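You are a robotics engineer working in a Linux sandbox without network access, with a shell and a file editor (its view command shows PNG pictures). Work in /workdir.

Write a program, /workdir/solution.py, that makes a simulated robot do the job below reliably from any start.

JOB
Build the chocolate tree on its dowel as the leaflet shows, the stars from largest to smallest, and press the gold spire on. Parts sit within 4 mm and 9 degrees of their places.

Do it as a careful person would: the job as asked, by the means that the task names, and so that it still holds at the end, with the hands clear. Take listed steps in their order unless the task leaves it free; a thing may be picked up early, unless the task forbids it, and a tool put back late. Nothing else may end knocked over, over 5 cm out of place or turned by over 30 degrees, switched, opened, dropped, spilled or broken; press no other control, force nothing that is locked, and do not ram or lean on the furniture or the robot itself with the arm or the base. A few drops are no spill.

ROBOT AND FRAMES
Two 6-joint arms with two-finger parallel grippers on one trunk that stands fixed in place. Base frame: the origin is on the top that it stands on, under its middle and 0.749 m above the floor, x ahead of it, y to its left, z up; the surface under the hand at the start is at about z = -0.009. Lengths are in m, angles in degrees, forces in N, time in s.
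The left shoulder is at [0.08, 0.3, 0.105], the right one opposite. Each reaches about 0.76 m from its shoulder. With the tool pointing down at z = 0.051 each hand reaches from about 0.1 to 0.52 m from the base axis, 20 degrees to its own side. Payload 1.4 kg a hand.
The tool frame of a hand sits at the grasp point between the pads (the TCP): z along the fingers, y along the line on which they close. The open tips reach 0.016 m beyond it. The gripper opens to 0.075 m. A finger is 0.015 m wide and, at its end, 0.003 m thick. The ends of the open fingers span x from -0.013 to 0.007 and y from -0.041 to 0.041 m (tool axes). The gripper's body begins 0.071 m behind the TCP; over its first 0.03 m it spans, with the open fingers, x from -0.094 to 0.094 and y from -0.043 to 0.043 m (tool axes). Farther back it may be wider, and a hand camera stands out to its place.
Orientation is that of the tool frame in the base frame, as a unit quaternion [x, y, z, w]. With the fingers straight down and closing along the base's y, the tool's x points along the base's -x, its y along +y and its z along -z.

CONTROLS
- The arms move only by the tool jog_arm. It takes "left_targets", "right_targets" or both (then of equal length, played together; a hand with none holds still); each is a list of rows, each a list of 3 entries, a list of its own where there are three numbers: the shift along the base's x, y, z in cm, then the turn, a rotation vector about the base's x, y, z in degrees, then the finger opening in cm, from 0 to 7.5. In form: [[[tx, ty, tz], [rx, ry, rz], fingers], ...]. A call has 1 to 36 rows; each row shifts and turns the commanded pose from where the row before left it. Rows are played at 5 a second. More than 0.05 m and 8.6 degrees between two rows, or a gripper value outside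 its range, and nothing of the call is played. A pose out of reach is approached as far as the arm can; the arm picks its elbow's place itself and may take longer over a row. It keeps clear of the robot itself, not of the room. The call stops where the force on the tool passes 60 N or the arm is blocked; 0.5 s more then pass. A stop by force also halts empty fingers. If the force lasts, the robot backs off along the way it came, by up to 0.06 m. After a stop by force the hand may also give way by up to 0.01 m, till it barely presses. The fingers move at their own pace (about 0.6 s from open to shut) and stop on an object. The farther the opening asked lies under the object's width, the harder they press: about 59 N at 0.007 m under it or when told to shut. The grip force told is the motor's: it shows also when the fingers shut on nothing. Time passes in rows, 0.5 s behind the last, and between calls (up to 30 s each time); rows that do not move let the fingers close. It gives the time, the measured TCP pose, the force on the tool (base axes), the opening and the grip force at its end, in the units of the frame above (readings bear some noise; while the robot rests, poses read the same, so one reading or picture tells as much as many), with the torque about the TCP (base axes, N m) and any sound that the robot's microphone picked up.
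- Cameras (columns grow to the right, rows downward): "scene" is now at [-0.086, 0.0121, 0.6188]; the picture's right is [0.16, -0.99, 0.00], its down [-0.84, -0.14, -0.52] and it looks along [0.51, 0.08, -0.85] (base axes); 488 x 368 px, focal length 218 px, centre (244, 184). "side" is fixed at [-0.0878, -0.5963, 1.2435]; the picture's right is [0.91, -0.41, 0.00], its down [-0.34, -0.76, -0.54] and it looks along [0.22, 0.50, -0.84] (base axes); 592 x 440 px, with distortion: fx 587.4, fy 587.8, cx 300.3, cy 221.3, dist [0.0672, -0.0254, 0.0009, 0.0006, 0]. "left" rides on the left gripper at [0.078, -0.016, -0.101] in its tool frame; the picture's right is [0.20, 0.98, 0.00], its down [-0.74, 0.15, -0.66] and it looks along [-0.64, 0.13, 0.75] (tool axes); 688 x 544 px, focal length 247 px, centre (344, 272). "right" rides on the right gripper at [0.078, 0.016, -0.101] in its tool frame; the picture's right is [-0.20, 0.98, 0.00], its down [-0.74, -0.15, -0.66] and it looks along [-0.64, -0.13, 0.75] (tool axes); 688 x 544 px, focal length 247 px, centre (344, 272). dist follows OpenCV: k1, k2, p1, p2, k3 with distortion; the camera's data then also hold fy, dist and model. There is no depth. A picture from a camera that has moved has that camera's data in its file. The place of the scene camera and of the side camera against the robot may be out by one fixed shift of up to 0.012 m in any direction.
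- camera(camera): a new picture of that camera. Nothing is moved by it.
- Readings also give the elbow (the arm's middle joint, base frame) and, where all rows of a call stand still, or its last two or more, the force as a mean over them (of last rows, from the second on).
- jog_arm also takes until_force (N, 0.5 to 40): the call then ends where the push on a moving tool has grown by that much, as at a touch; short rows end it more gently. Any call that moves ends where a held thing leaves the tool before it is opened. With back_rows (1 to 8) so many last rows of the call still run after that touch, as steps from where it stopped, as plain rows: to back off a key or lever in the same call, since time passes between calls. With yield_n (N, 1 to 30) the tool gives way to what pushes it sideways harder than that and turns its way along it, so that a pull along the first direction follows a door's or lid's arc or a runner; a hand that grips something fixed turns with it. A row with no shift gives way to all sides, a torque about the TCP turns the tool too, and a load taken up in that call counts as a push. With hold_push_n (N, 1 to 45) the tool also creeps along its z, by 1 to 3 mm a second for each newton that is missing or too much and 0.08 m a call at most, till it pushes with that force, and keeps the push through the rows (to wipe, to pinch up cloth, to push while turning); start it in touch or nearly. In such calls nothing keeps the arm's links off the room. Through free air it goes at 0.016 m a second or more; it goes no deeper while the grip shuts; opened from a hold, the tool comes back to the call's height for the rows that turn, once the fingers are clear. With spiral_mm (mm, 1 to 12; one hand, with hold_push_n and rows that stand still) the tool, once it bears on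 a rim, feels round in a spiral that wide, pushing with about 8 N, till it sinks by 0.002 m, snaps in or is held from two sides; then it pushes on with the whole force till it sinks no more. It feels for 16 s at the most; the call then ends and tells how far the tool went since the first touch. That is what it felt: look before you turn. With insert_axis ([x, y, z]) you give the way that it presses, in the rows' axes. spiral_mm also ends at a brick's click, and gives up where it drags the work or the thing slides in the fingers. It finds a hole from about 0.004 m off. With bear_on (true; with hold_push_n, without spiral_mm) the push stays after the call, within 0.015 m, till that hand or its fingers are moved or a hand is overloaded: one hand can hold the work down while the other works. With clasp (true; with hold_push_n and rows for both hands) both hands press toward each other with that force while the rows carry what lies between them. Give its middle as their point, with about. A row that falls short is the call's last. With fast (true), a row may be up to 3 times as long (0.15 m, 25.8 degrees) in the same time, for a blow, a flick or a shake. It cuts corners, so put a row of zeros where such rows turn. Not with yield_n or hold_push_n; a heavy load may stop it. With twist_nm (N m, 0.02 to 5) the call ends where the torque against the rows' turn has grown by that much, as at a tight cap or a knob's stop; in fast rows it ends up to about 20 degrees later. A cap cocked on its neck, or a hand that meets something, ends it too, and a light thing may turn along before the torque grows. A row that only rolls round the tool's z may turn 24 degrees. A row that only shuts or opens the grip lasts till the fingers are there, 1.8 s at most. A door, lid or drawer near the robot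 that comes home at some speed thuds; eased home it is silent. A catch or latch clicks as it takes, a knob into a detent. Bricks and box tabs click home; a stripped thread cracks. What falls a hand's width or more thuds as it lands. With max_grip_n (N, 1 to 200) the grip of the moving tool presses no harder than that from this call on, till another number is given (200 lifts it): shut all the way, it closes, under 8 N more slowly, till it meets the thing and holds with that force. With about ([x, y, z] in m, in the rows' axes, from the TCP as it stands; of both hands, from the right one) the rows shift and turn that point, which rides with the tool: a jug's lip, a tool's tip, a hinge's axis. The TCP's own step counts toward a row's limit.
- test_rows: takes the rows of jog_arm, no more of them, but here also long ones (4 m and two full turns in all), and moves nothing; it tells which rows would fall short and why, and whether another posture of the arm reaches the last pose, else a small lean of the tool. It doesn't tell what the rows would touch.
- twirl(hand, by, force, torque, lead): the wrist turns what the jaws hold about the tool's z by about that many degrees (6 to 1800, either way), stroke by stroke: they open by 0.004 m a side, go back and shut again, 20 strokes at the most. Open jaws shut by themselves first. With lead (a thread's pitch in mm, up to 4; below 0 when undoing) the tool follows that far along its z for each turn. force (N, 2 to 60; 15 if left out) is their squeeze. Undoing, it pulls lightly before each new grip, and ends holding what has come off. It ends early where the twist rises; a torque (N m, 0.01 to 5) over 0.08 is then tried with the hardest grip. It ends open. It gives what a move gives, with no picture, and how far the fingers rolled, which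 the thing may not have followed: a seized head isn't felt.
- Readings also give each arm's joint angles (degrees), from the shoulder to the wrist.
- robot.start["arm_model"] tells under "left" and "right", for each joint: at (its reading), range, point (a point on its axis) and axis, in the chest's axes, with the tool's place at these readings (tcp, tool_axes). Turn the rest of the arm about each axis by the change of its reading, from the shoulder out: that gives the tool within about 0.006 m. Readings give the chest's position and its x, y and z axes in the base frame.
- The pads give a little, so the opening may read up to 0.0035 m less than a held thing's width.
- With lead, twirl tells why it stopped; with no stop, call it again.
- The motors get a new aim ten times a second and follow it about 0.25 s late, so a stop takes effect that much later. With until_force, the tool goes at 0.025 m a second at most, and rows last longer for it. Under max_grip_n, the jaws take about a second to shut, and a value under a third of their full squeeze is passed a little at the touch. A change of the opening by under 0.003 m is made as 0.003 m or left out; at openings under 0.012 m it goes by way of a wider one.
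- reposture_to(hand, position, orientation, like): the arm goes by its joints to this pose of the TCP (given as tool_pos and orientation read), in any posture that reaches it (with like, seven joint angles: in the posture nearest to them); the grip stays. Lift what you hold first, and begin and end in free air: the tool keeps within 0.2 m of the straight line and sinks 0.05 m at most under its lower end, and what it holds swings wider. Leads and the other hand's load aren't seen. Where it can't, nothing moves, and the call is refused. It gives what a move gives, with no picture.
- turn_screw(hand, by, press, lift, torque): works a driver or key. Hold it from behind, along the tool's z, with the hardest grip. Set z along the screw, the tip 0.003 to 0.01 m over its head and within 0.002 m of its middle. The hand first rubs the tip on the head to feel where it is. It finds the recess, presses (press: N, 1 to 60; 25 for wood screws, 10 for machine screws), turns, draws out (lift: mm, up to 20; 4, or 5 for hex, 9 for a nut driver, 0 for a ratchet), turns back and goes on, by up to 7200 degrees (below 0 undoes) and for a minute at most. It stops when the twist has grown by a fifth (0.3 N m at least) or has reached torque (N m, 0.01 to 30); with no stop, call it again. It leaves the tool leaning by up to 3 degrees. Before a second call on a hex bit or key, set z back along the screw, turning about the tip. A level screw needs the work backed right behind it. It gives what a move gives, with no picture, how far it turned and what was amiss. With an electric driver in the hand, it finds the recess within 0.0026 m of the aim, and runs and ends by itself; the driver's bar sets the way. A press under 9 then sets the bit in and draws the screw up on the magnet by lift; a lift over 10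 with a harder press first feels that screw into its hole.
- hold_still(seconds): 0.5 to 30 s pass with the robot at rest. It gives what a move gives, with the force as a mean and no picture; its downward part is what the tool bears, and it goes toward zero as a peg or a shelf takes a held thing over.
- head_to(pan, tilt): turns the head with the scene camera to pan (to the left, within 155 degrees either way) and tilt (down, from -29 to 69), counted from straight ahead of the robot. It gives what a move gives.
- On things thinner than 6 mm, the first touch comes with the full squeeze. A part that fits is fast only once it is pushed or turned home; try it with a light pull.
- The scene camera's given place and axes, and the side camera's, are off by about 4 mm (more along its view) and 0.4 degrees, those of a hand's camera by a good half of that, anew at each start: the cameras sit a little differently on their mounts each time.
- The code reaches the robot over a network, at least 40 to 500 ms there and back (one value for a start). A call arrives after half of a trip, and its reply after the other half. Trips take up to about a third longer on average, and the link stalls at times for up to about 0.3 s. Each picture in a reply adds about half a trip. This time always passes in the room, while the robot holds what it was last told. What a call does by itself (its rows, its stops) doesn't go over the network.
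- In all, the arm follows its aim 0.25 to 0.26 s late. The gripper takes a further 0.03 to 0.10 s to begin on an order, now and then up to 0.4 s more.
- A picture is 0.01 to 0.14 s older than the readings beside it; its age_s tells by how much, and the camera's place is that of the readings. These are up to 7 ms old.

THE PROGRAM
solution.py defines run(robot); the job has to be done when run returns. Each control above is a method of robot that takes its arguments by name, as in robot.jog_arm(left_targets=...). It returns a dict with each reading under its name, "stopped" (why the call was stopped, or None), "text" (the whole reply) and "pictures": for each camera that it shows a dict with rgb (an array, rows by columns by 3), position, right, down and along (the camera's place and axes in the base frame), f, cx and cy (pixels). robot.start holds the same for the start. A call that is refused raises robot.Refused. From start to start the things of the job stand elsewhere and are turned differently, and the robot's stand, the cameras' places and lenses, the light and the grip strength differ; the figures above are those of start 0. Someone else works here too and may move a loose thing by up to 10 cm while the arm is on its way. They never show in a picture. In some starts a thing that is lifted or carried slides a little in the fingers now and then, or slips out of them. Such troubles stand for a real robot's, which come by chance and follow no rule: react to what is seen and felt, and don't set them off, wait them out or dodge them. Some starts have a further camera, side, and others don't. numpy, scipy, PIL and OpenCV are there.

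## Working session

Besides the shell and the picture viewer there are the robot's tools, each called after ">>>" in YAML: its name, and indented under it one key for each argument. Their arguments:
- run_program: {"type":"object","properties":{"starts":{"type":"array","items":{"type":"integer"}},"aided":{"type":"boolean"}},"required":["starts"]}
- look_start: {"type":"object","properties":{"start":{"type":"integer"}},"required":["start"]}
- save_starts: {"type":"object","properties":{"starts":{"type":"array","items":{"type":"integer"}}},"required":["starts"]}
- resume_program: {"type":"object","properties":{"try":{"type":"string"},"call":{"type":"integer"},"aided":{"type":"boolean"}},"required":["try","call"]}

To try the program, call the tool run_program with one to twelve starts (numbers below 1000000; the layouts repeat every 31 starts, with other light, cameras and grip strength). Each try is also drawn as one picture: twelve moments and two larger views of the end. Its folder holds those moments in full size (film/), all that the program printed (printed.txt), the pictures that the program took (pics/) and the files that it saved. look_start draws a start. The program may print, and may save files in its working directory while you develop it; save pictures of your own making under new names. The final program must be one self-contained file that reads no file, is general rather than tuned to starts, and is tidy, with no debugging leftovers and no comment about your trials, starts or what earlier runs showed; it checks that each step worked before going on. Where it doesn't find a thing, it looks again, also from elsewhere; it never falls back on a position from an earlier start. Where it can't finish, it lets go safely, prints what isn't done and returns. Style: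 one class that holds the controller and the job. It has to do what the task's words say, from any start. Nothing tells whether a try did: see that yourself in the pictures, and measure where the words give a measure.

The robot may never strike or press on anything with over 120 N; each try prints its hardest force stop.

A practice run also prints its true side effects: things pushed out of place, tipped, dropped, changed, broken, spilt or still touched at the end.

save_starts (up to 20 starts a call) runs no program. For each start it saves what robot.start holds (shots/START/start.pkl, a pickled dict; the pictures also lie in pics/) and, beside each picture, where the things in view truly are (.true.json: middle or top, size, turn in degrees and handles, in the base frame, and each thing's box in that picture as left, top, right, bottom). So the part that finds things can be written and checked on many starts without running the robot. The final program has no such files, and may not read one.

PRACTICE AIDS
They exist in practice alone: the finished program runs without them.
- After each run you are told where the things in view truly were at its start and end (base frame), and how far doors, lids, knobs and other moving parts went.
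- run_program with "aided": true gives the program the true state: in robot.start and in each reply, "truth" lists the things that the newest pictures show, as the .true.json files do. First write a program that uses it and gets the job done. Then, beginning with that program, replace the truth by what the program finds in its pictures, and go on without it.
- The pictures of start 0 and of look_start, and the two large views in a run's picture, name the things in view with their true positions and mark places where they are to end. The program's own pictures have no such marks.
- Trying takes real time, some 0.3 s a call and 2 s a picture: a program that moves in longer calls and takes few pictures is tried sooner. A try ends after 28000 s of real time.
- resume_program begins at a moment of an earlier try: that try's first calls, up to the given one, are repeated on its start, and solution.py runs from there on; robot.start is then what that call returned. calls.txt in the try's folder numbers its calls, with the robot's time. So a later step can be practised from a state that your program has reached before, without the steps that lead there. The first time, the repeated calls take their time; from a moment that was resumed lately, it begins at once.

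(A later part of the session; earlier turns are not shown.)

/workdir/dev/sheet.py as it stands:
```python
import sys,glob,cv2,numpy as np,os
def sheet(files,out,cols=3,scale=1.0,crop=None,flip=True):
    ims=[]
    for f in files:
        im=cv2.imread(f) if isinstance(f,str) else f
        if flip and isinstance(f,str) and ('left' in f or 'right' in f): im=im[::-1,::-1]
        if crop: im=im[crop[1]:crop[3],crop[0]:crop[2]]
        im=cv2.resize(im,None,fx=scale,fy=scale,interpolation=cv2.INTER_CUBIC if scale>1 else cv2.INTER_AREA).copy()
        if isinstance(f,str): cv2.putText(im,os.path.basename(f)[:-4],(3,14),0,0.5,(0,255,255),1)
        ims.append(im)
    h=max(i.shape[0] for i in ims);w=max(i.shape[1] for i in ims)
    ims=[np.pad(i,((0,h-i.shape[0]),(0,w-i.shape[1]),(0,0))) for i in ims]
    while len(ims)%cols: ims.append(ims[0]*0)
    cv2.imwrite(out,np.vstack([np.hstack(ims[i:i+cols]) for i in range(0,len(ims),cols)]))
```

View /workdir/v/a.png

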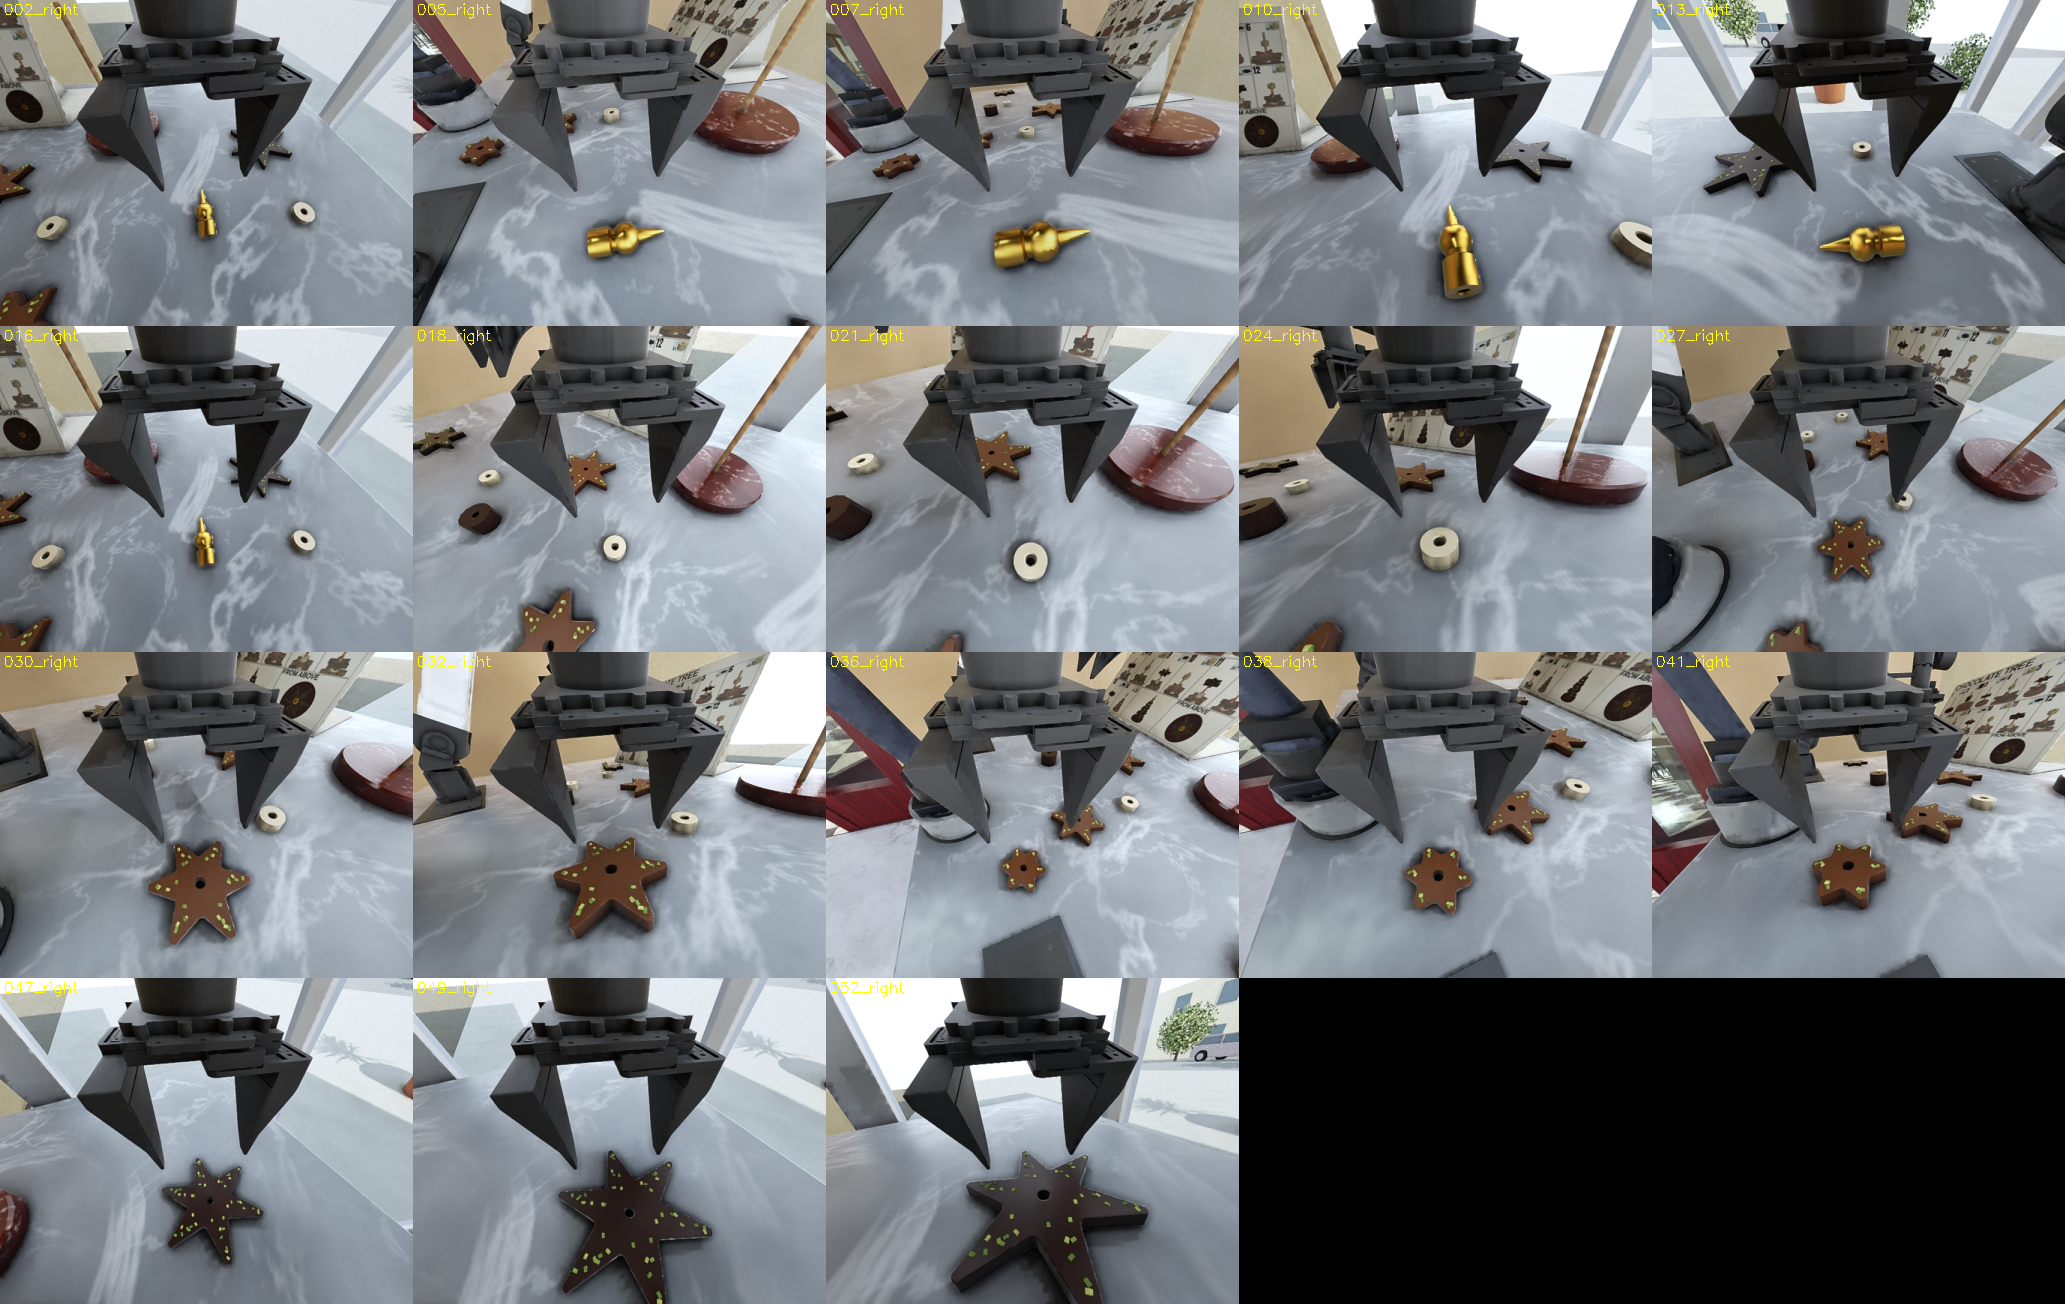

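View /workdir/v/b.png

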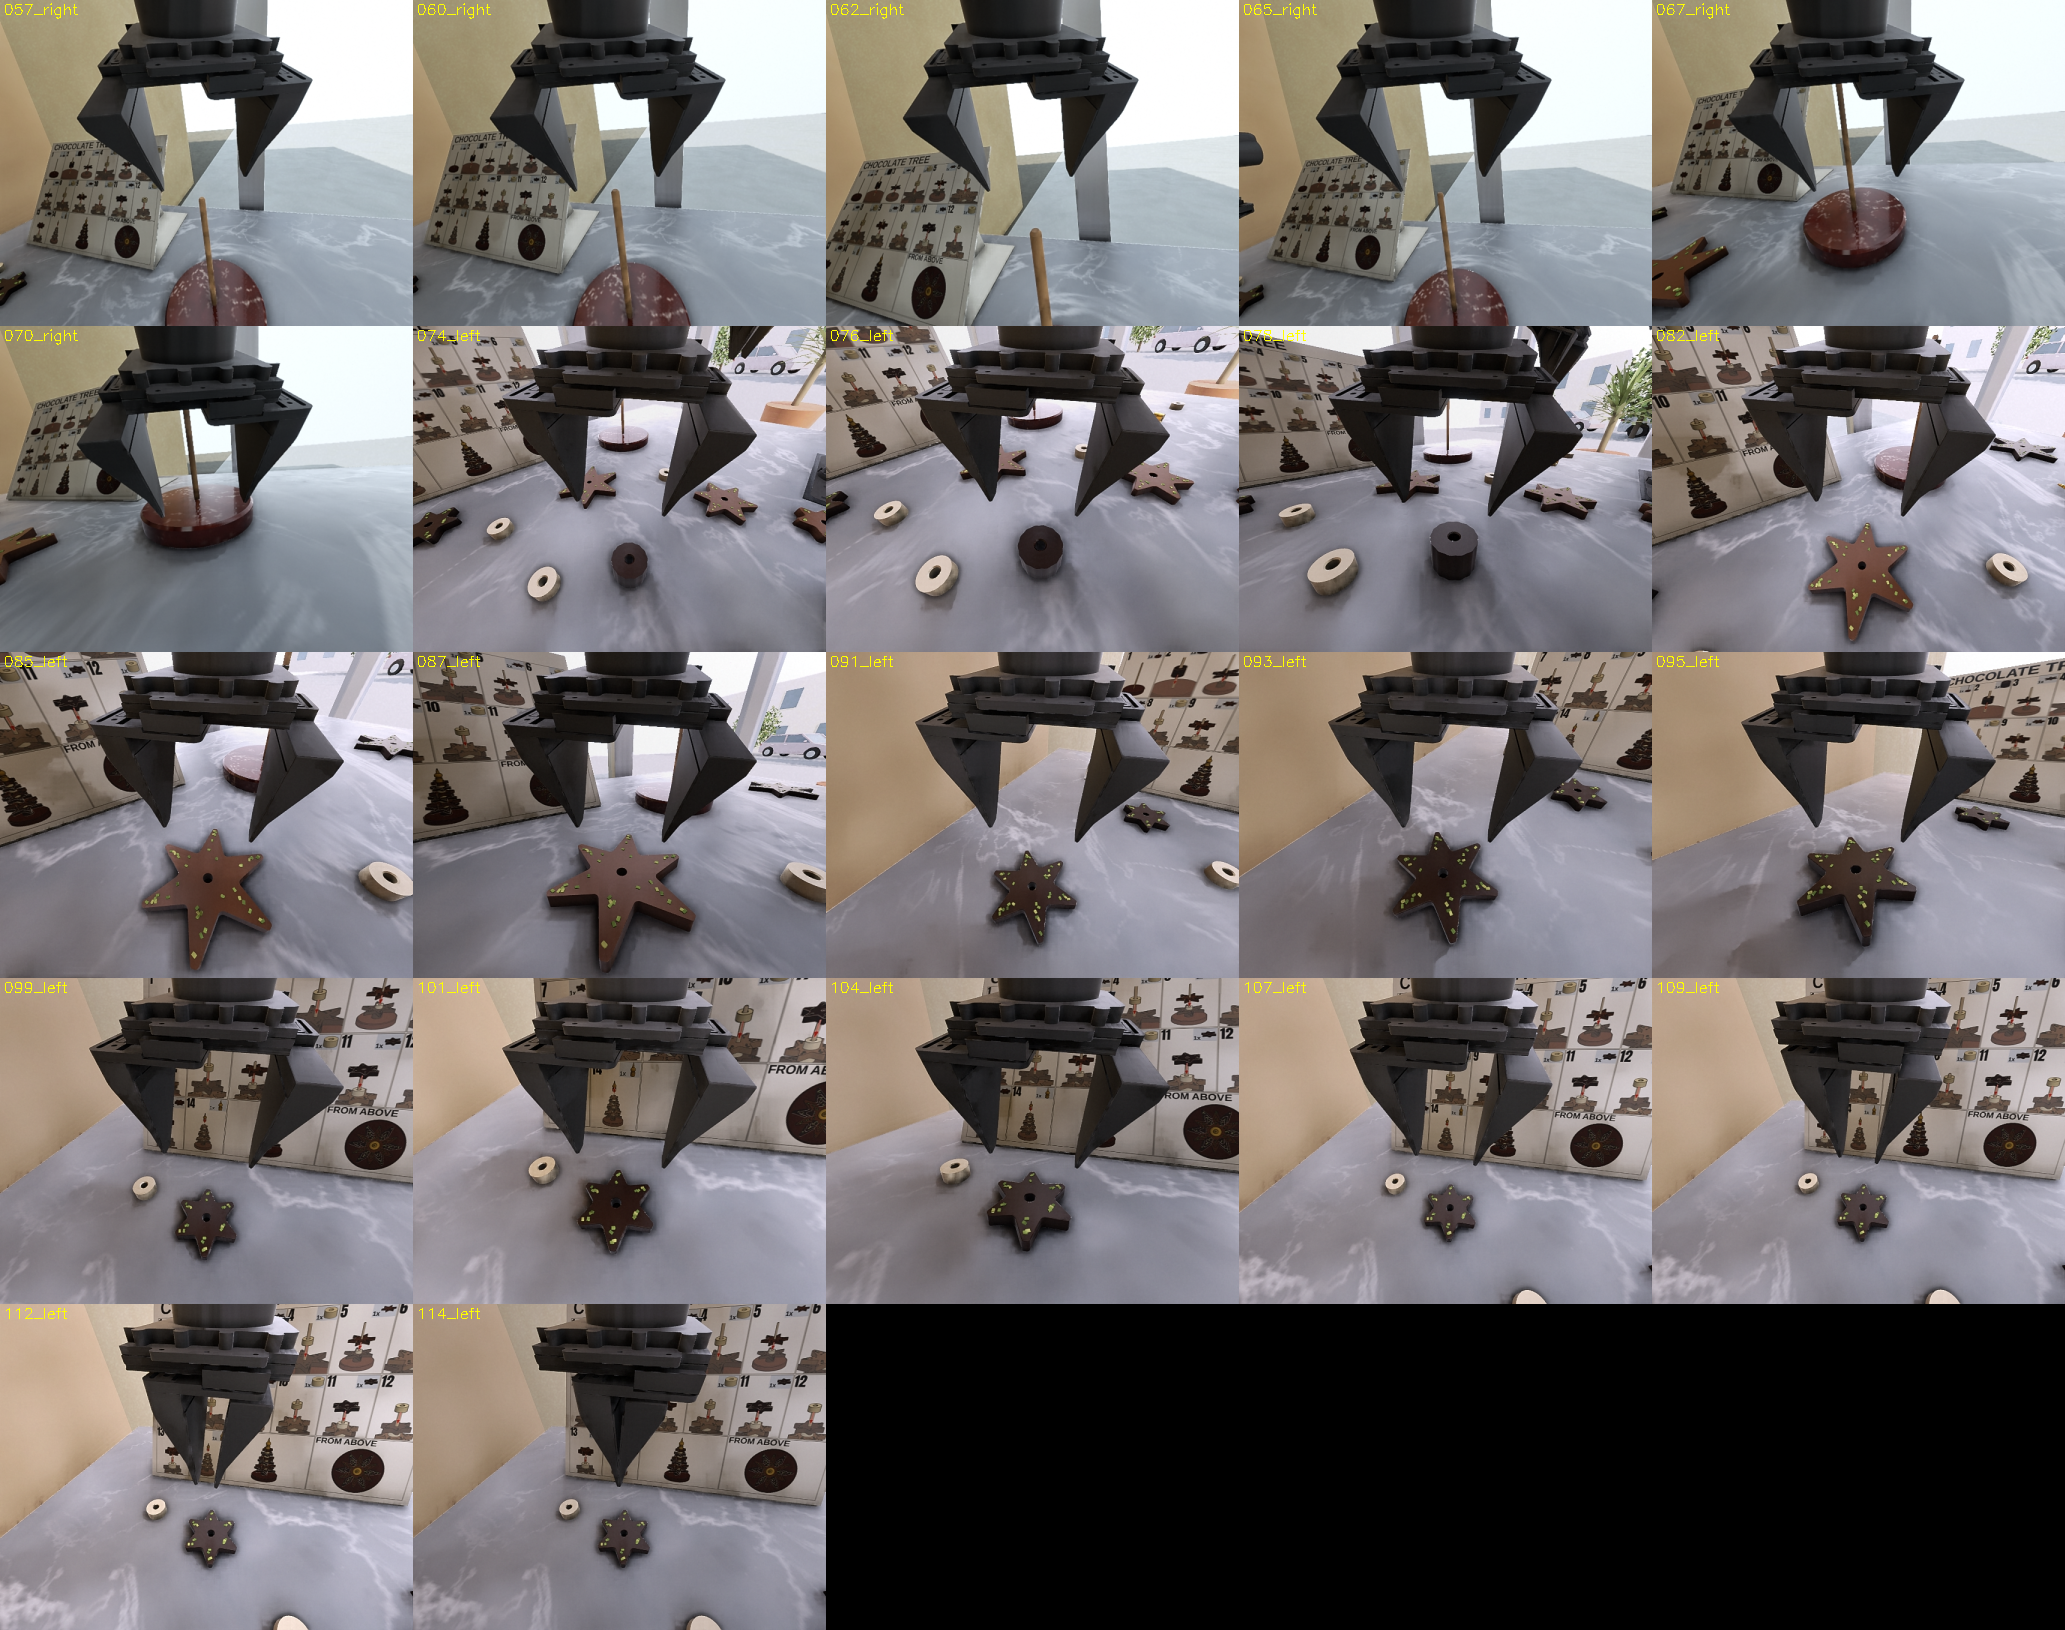

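```bash
cd /workdir; python3 -c "
import sys;sys.path.insert(0,'dev')
from sheet import *
P='runs/006_start8/pics/'
def c(n,x,y,s=50,g=1):
    im=cv2.imread(P+n+'.png')[::-1,::-1];im=((im/255.)**g*255).astype(np.uint8)
    return cv2.resize(im[y-s:y+s,x-s:x+s],(500,500),interpolation=cv2.INTER_CUBIC)
sheet([c('007_right',360,408,90),c('010_right',368,420,90),c('021_right',340,392),c('024_right',333,370),c('062_right',352,410,40),c('060_right',340,340,40),c('076_left',357,370,50,.6),c('078_left',358,372,55,.6),c('038_right',333,378,65),c('041_right',328,372,65),c('049_right',362,392,40,.6),c('067_right',338,380,95,.7)],'v/a.png',4)"
```

```text
(no output)
```

View /workdir/v/a.png

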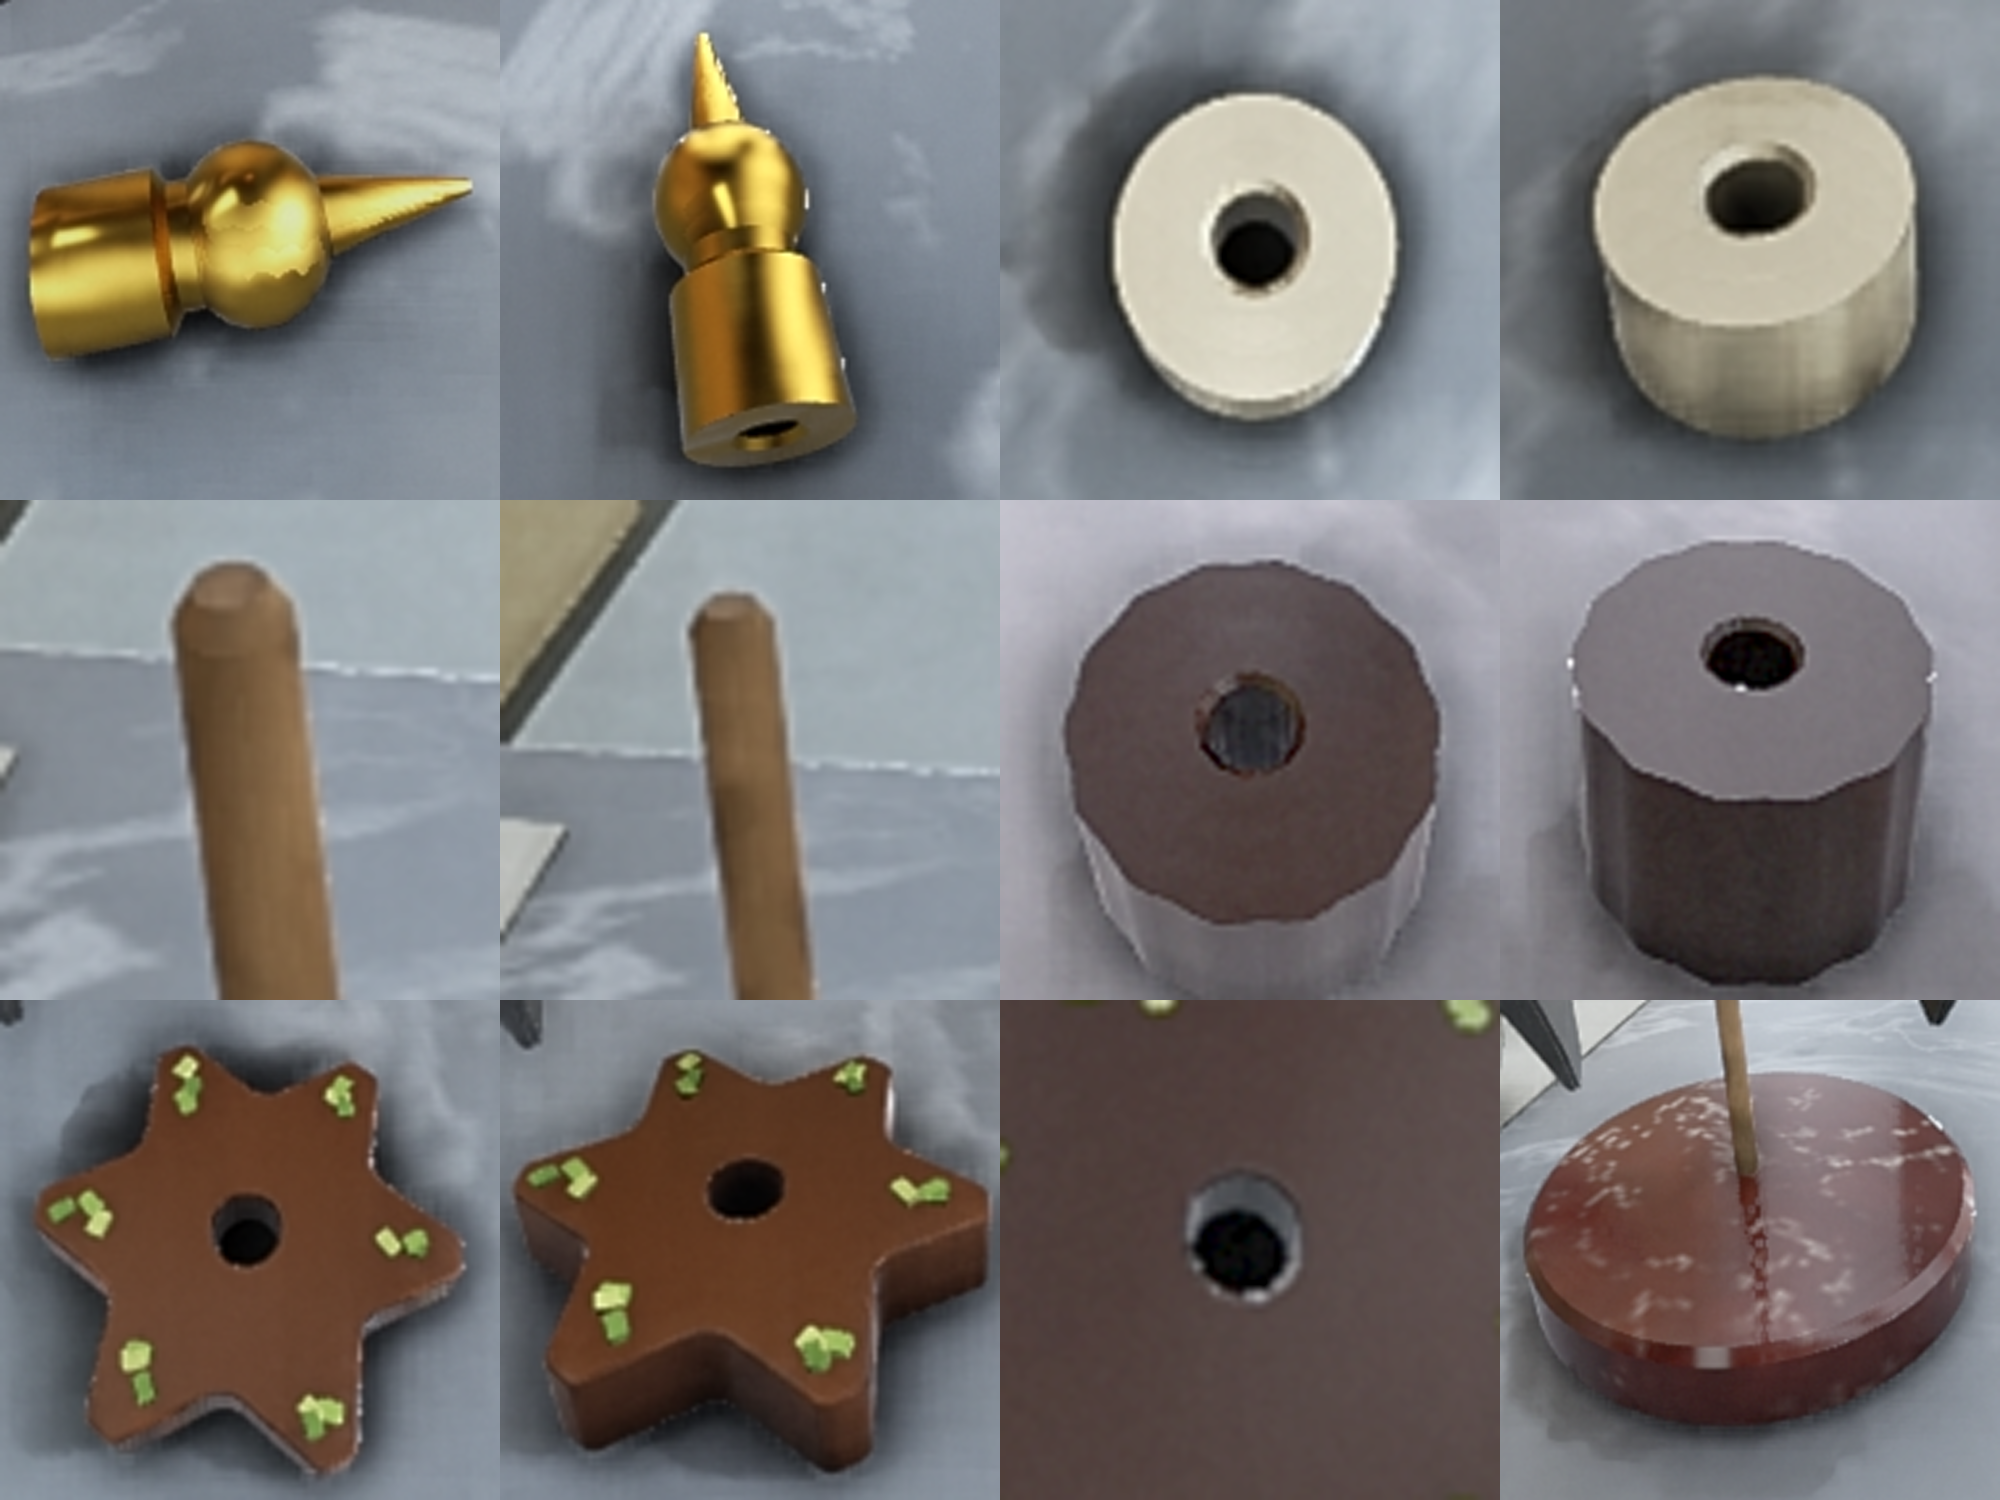

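```bash
cd /workdir; python3 -c "
import sys;sys.path.insert(0,'dev')
from base import *
for s in range(31):
    d=pickle.load(open(f'shots/{s}/start.pkl','rb'))
    o=[]
    for c in ['scene','left','right']:
        p=d['pictures'][c];o.append((p['rgb'].shape[:2],p['f'],p['cx'],p['cy'],'dist' in p))
    h='left';R=Rot.from_quat(d[h+'_orientation']).as_matrix();p=d['pictures'][h]
    print(s,o,R.T@(p['position']-d[h+'_tool_pos']),R.T@p['along'],d['pictures']['scene']['position'])
"
python3 - <<'E'
import json,glob,numpy as np
for s in range(31):
    T={}
    for f in glob.glob(f'/workdir/shots/{s}/pics/*.true.json'):
        for t in json.load(open(f))['things']: T[(t['name'],tuple(t['centre']))]=t
    B=np.array([[0.06,0.3],[0.06,-0.3]])
    ft=[t for t in T.values() if 'foot' in t['name']][0]
    d=np.linalg.norm(B-ft['centre'][:2],axis=1);w=d.argmin()
    P=np.array([t['centre'][:2] for t in T.values() if 'foot' not in t['name'] and 'leaf' not in t['name']])
    D=np.linalg.norm(P[:,None]-B,axis=2)
    rad=np.array([t['size'][0]/2 if 'spire' not in t['name'] else 0.034 for t in T.values() if 'foot' not in t['name'] and 'leaf' not in t['name']])
    G=np.linalg.norm(P[:,None]-P,axis=2)-rad-rad[:,None]+np.eye(13)
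    print(s,'foot r',d.round(2),'min-arm r max %.2f min %.2f'%(D.min(1).max(),D.min(1).min()),'worker r',np.sort(D[:,w]).round(2)[-6:],'gap %.3f footgap %.3f pole %.3f'%(G.min(),(np.linalg.norm(P-ft['centre'][:2],axis=1)-rad-0.075).min(),(np.linalg.norm(P,axis=1)).min()))
E
```

```text
0 [((368, 488), 218.0, 244.0, 184.0, False), ((544, 688), 247.4, 344.0, 272.0, False), ((544, 688), 247.4, 344.0, 272.0, False)] [ 0.0785 -0.0175 -0.0999] [-0.6426  0.1328  0.7546] [-0.086   0.0121  0.6188]
1 [((368, 488), 216.4, 244.0, 184.0, False), ((544, 688), 247.4, 344.0, 272.0, False), ((544, 688), 247.4, 344.0, 272.0, False)] [ 0.0786 -0.0171 -0.0998] [-0.644   0.1335  0.7533] [-0.0887  0.0022  0.6152]
2 [((368, 488), 184.4, 244.0, 184.0, False), ((544, 688), 247.4, 344.0, 272.0, False), ((544, 688), 247.4, 344.0, 272.0, False)] [ 0.0784 -0.0172 -0.0998] [-0.642   0.1324  0.7551] [-0.0775  0.031   0.6348]
3 [((368, 488), 209.4, 244.0, 184.0, False), ((544, 688), 247.4, 344.0, 272.0, False), ((544, 688), 247.4, 344.0, 272.0, False)] [ 0.0784 -0.0172 -0.0998] [-0.642   0.1329  0.7552] [-0.0816 -0.0203  0.6253]
4 [((368, 488), 252.1, 244.0, 184.0, False), ((544, 688), 247.4, 344.0, 272.0, False), ((544, 688), 247.4, 344.0, 272.0, False)] [ 0.0784 -0.0173 -0.0999] [-0.6417  0.1337  0.7552] [-0.0868 -0.011   0.6179]
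5 [((368, 488), 203.6, 244.0, 184.0, False), ((544, 688), 247.4, 344.0, 272.0, False), ((544, 688), 247.4, 344.0, 272.0, False)] [ 0.0788 -0.0172 -0.0997] [-0.644   0.1335  0.7533] [-0.0834 -0.0053  0.6206]
6 [((368, 488), 215.5, 244.0, 184.0, False), ((544, 688), 247.4, 344.0, 272.0, False), ((544, 688), 247.4, 344.0, 272.0, False)] [ 0.0783 -0.0175 -0.0999] [-0.6439  0.1333  0.7534] [-0.08   -0.0023  0.6242]
7 [((368, 488), 217.4, 244.0, 184.0, False), ((544, 688), 247.4, 344.0, 272.0, False), ((544, 688), 247.4, 344.0, 272.0, False)] [ 0.0787 -0.017  -0.0999] [-0.6451  0.1338  0.7522] [-0.0819  0.0122  0.6231]
8 [((368, 488), 189.2, 244.0, 184.0, False), ((544, 688), 247.4, 344.0, 272.0, False), ((544, 688), 247.4, 344.0, 272.0, False)] [ 0.0787 -0.0173 -0.1002] [-0.6427  0.1334  0.7544] [-0.0822 -0.0076  0.622 ]
9 [((368, 488), 220.6, 244.0, 184.0, False), ((544, 688), 247.4, 344.0, 272.0, False), ((544, 688), 247.4, 344.0, 272.0, False)] [ 0.079  -0.017  -0.0997] [-0.6438  0.1333  0.7534] [-0.0883  0.0107  0.6164]
10 [((368, 488), 218.3, 244.0, 184.0, False), ((544, 688), 247.4, 344.0, 272.0, False), ((544, 688), 247.4, 344.0, 272.0, False)] [ 0.0785 -0.0176 -0.0999] [-0.6438  0.1331  0.7535] [-0.0911 -0.0198  0.6157]
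11 [((368, 488), 189.0, 244.0, 184.0, False), ((544, 688), 247.4, 344.0, 272.0, False), ((544, 688), 247.4, 344.0, 272.0, False)] [ 0.079  -0.0169 -0.1   ] [-0.6434  0.1322  0.7541] [-0.0786 -0.013   0.627 ]
12 [((368, 488), 225.9, 244.0, 184.0, False), ((544, 688), 247.4, 344.0, 272.0, False), ((544, 688), 247.4, 344.0, 272.0, False)] [ 0.0786 -0.0172 -0.0997] [-0.6454  0.1334  0.752 ] [-0.0869  0.0165  0.6187]
13 [((368, 488), 184.7, 244.0, 184.0, False), ((544, 688), 247.4, 344.0, 272.0, False), ((544, 688), 247.4, 344.0, 272.0, False)] [ 0.0784 -0.017  -0.1   ] [-0.6416  0.1315  0.7556] [-0.0764  0.0006  0.6285]
14 [((368, 488), 212.0, 244.0, 184.0, False), ((544, 688), 247.4, 344.0, 272.0, False), ((544, 688), 247.4, 344.0, 272.0, False)] [ 0.0784 -0.017  -0.0996] [-0.6427  0.1339  0.7543] [-0.0825  0.0032  0.6215]
15 [((368, 488), 184.8, 244.0, 184.0, False), ((544, 688), 247.4, 344.0, 272.0, False), ((544, 688), 247.4, 344.0, 272.0, False)] [ 0.0787 -0.0172 -0.0998] [-0.6431  0.1332  0.7541] [-0.0893  0.0021  0.6147]
16 [((368, 488), 237.2, 244.0, 184.0, False), ((544, 688), 247.4, 344.0, 272.0, False), ((544, 688), 247.4, 344.0, 272.0, False)] [ 0.0784 -0.0172 -0.0998] [-0.6438  0.132   0.7537] [-0.0819  0.0206  0.6251]
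17 [((368, 488), 203.4, 244.0, 184.0, False), ((544, 688), 247.4, 344.0, 272.0, False), ((544, 688), 247.4, 344.0, 272.0, False)] [ 0.0786 -0.0172 -0.1   ] [-0.6431  0.1356  0.7537] [-0.0841 -0.0173  0.6217]
18 [((368, 488), 198.0, 244.0, 184.0, False), ((544, 688), 247.4, 344.0, 272.0, False), ((544, 688), 247.4, 344.0, 272.0, False)] [ 0.0787 -0.0169 -0.1   ] [-0.6437  0.1329  0.7537] [-0.0814  0.0254  0.6272]
19 [((368, 488), 192.5, 244.0, 184.0, False), ((544, 688), 247.4, 344.0, 272.0, False), ((544, 688), 247.4, 344.0, 272.0, False)] [ 0.0786 -0.0172 -0.0998] [-0.6444  0.1348  0.7527] [-0.0714  0.0022  0.6354]
20 [((368, 488), 238.7, 244.0, 184.0, False), ((544, 688), 247.4, 344.0, 272.0, False), ((544, 688), 247.4, 344.0, 272.0, False)] [ 0.0783 -0.017  -0.1001] [-0.6416  0.1321  0.7556] [-0.0825 -0.0013  0.6213]
21 [((368, 488), 220.6, 244.0, 184.0, False), ((544, 688), 247.4, 344.0, 272.0, False), ((544, 688), 247.4, 344.0, 272.0, False)] [ 0.0787 -0.0169 -0.1   ] [-0.6433  0.1336  0.7539] [-0.0837 -0.0026  0.6201]
22 [((368, 488), 248.0, 244.0, 184.0, False), ((544, 688), 247.4, 344.0, 272.0, False), ((544, 688), 247.4, 344.0, 272.0, False)] [ 0.0785 -0.017  -0.1   ] [-0.6423  0.1328  0.7549] [-0.0806  0.0006  0.6234]
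23 [((368, 488), 190.1, 244.0, 184.0, False), ((544, 688), 247.4, 344.0, 272.0, False), ((544, 688), 247.4, 344.0, 272.0, False)] [ 0.0783 -0.017  -0.1   ] [-0.6416  0.1336  0.7554] [-0.0911  0.0154  0.6146]
24 [((368, 488), 238.2, 244.0, 184.0, False), ((544, 688), 247.4, 344.0, 272.0, False), ((544, 688), 247.4, 344.0, 272.0, False)] [ 0.0785 -0.0172 -0.1   ] [-0.6428  0.1337  0.7543] [-0.0812  0.0131  0.6239]
25 [((368, 488), 194.8, 244.0, 184.0, False), ((544, 688), 247.4, 344.0, 272.0, False), ((544, 688), 247.4, 344.0, 272.0, False)] [ 0.0785 -0.0171 -0.1001] [-0.6425  0.134   0.7544] [-0.0812 -0.0167  0.6248]
26 [((368, 488), 189.7, 244.0, 184.0, False), ((544, 688), 247.4, 344.0, 272.0, False), ((544, 688), 247.4, 344.0, 272.0, False)] [ 0.079  -0.0171 -0.0998] [-0.6436  0.1351  0.7534] [-0.0813  0.0089  0.6233]
27 [((368, 488), 199.1, 244.0, 184.0, False), ((544, 688), 247.4, 344.0, 272.0, False), ((544, 688), 247.4, 344.0, 272.0, False)] [ 0.0788 -0.0173 -0.0996] [-0.6435  0.1344  0.7536] [-0.0794 -0.      0.6249]
28 [((368, 488), 241.5, 244.0, 184.0, False), ((544, 688), 247.4, 344.0, 272.0, False), ((544, 688), 247.4, 344.0, 272.0, False)] [ 0.0788 -0.0171 -0.0998] [-0.6433  0.133   0.7539] [-0.0881  0.0161  0.6175]
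29 [((368, 488), 185.0, 244.0, 184.0, False), ((544, 688), 247.4, 344.0, 272.0, False), ((544, 688), 247.4, 344.0, 272.0, False)] [ 0.0786 -0.0175 -0.0995] [-0.6446  0.1341  0.7526] [-0.0882  0.0011  0.6157]
30 [((368, 488), 207.7, 244.0, 184.0, False), ((544, 688), 247.4, 344.0, 272.0, False), ((544, 688), 247.4, 344.0, 272.0, False)] [ 0.0783 -0.0172 -0.0998] [-0.6421  0.1349  0.7548] [-0.0749 -0.012   0.6314]
0 foot r [0.32 0.49] min-arm r max 0.50 min 0.14 worker r [0.44 0.49 0.56 0.64 0.65 0.72] gap 0.024 footgap 0.045 pole 0.183
1 foot r [0.4  0.35] min-arm r max 0.60 min 0.15 worker r [0.56 0.66 0.7  0.78 0.8  0.89] gap 0.041 footgap 0.069 pole 0.105
2 foot r [0.31 0.55] min-arm r max 0.62 min 0.18 worker r [0.45 0.51 0.52 0.62 0.62 0.68] gap 0.011 footgap 0.033 pole 0.183
3 foot r [0.51 0.33] min-arm r max 0.54 min 0.14 worker r [0.45 0.46 0.51 0.54 0.56 0.68] gap 0.017 footgap 0.003 pole 0.214
4 foot r [0.45 0.34] min-arm r max 0.42 min 0.14 worker r [0.38 0.42 0.45 0.53 0.61 0.66] gap 0.038 footgap 0.051 pole 0.170
5 foot r [0.42 0.33] min-arm r max 0.45 min 0.12 worker r [0.49 0.5  0.53 0.56 0.65 0.65] gap 0.031 footgap 0.039 pole 0.254
6 foot r [0.45 0.41] min-arm r max 0.58 min 0.18 worker r [0.53 0.53 0.55 0.6  0.7  0.7 ] gap 0.042 footgap 0.017 pole 0.140
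7 foot r [0.4  0.53] min-arm r max 0.58 min 0.17 worker r [0.54 0.56 0.57 0.58 0.59 0.6 ] gap 0.034 footgap 0.063 pole 0.188
8 foot r [0.62 0.46] min-arm r max 0.43 min 0.17 worker r [0.47 0.51 0.59 0.7  0.72 0.79] gap 0.043 footgap 0.097 pole 0.151
9 foot r [0.32 0.46] min-arm r max 0.56 min 0.15 worker r [0.49 0.52 0.55 0.58 0.66 0.72] gap 0.027 footgap 0.059 pole 0.224
10 foot r [0.58 0.28] min-arm r max 0.52 min 0.15 worker r [0.4  0.43 0.5  0.51 0.58 0.6 ] gap 0.028 footgap 0.042 pole 0.144
11 foot r [0.38 0.28] min-arm r max 0.47 min 0.15 worker r [0.46 0.47 0.47 0.55 0.75 0.75] gap 0.046 footgap 0.045 pole 0.231
12 foot r [0.3  0.35] min-arm r max 0.63 min 0.23 worker r [0.44 0.47 0.53 0.58 0.63 0.71] gap 0.025 footgap 0.056 pole 0.234
13 foot r [0.41 0.29] min-arm r max 0.49 min 0.15 worker r [0.48 0.51 0.53 0.58 0.63 0.74] gap 0.024 footgap 0.048 pole 0.286
14 foot r [0.4  0.44] min-arm r max 0.60 min 0.19 worker r [0.6  0.61 0.63 0.7  0.74 0.79] gap 0.030 footgap 0.047 pole 0.131
15 foot r [0.28 0.35] min-arm r max 0.49 min 0.14 worker r [0.5  0.6  0.62 0.67 0.71 0.81] gap 0.036 footgap 0.044 pole 0.205
16 foot r [0.35 0.48] min-arm r max 0.59 min 0.22 worker r [0.54 0.55 0.57 0.57 0.62 0.71] gap 0.029 footgap 0.043 pole 0.205
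17 foot r [0.47 0.4 ] min-arm r max 0.52 min 0.17 worker r [0.51 0.52 0.56 0.61 0.68 0.73] gap 0.027 footgap 0.061 pole 0.205
18 foot r [0.35 0.49] min-arm r max 0.60 min 0.17 worker r [0.47 0.48 0.54 0.6  0.64 0.72] gap 0.030 footgap 0.029 pole 0.194
19 foot r [0.46 0.4 ] min-arm r max 0.52 min 0.19 worker r [0.49 0.51 0.56 0.65 0.7  0.8 ] gap 0.032 footgap 0.028 pole 0.223
20 foot r [0.38 0.37] min-arm r max 0.48 min 0.11 worker r [0.48 0.52 0.55 0.55 0.69 0.72] gap 0.042 footgap 0.033 pole 0.160
21 foot r [0.26 0.38] min-arm r max 0.60 min 0.17 worker r [0.54 0.55 0.61 0.61 0.63 0.77] gap 0.035 footgap 0.046 pole 0.186
22 foot r [0.43 0.46] min-arm r max 0.45 min 0.14 worker r [0.42 0.53 0.61 0.64 0.76 0.79] gap 0.038 footgap 0.050 pole 0.153
23 foot r [0.43 0.42] min-arm r max 0.54 min 0.14 worker r [0.58 0.61 0.66 0.79 0.83 0.92] gap 0.026 footgap 0.062 pole 0.109
24 foot r [0.36 0.44] min-arm r max 0.47 min 0.13 worker r [0.46 0.48 0.51 0.57 0.68 0.69] gap 0.012 footgap 0.029 pole 0.142
25 foot r [0.47 0.35] min-arm r max 0.49 min 0.17 worker r [0.46 0.48 0.49 0.55 0.64 0.64] gap 0.026 footgap 0.071 pole 0.131
26 foot r [0.4  0.26] min-arm r max 0.61 min 0.16 worker r [0.51 0.55 0.61 0.65 0.67 0.68] gap 0.029 footgap 0.076 pole 0.290
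27 foot r [0.4  0.36] min-arm r max 0.50 min 0.14 worker r [0.5  0.51 0.58 0.64 0.69 0.77] gap 0.029 footgap 0.048 pole 0.218
28 foot r [0.23 0.68] min-arm r max 0.60 min 0.15 worker r [0.47 0.48 0.52 0.55 0.56 0.6 ] gap 0.024 footgap 0.091 pole 0.132
29 foot r [0.43 0.44] min-arm r max 0.51 min 0.12 worker r [0.48 0.57 0.58 0.63 0.68 0.79] gap 0.028 footgap 0.060 pole 0.202
30 foot r [0.46 0.4 ] min-arm r max 0.57 min 0.16 worker r [0.54 0.57 0.57 0.61 0.75 0.75] gap 0.026 footgap 0.039 pole 0.186
```

```bash
cd /workdir; cat > dev/rect.py <<'E'
import sys;sys.path.insert(0,'dev')
from base import *
from sheet import sheet
from scipy.optimize import least_squares
import json
P='runs/006_start8/pics/'
out=[]
for n,seed,Rt in [('049_right',(362,392),0.066),('085_left',(347,377),0.058),('093_left',(338,368),0.05),('030_right',(333,385),0.043),('101_left',(338,378),0.036),('038_right',(333,375),0.029)]:
    im=cv2.imread(P+n+'.png');f=im.astype(float)
    seed=(688-seed[0],544-seed[1])
    m=((f[...,2]+4)/(f[...,0]+4)>1.12)|(f.max(2)<42)|((f[...,1]+4)/(f[...,0]+4)>1.25)
    if n=='049_right': m=((f[...,2]+4)/(f[...,0]+4)>1.02)|((f[...,1]+4)/(f[...,0]+4)>1.25)
    j=json.load(open(P+n+'.json'));R=np.array([j['right'],j['down'],j['along']]);c=np.array(j['position'])
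    d=R.T@np.array([(seed[0]-344)/247.4,(seed[1]-272)/247.4,1]);p=c+d*(0.011-c[2])/d[2]
    g=(np.arange(640)-320)*Rt*1.25/320;X,Y=np.meshgrid(g,g)
    Q=(np.stack([p[0]+X,p[1]-Y,0*X+0.011],-1)-c)@R.T
    w=cv2.remap(im,(Q[...,0]/Q[...,2]*247.4+343.5).astype('f4'),(Q[...,1]/Q[...,2]*247.4+271.5).astype('f4'),cv2.INTER_CUBIC)
    out.append(((w/255.)**.7*255).astype('u1'));print(n,p)
sheet(out,'v/a.png',3)
E
python3 dev/rect.py
```

```text
049_right [ 0.4007 -0.434   0.011 ]
085_left [0.3672 0.0397 0.011 ]
093_left [0.258  0.3905 0.011 ]
030_right [ 0.1768 -0.0694  0.011 ]
101_left [0.4532 0.2731 0.011 ]
038_right [ 0.0672 -0.1135  0.011 ]
```

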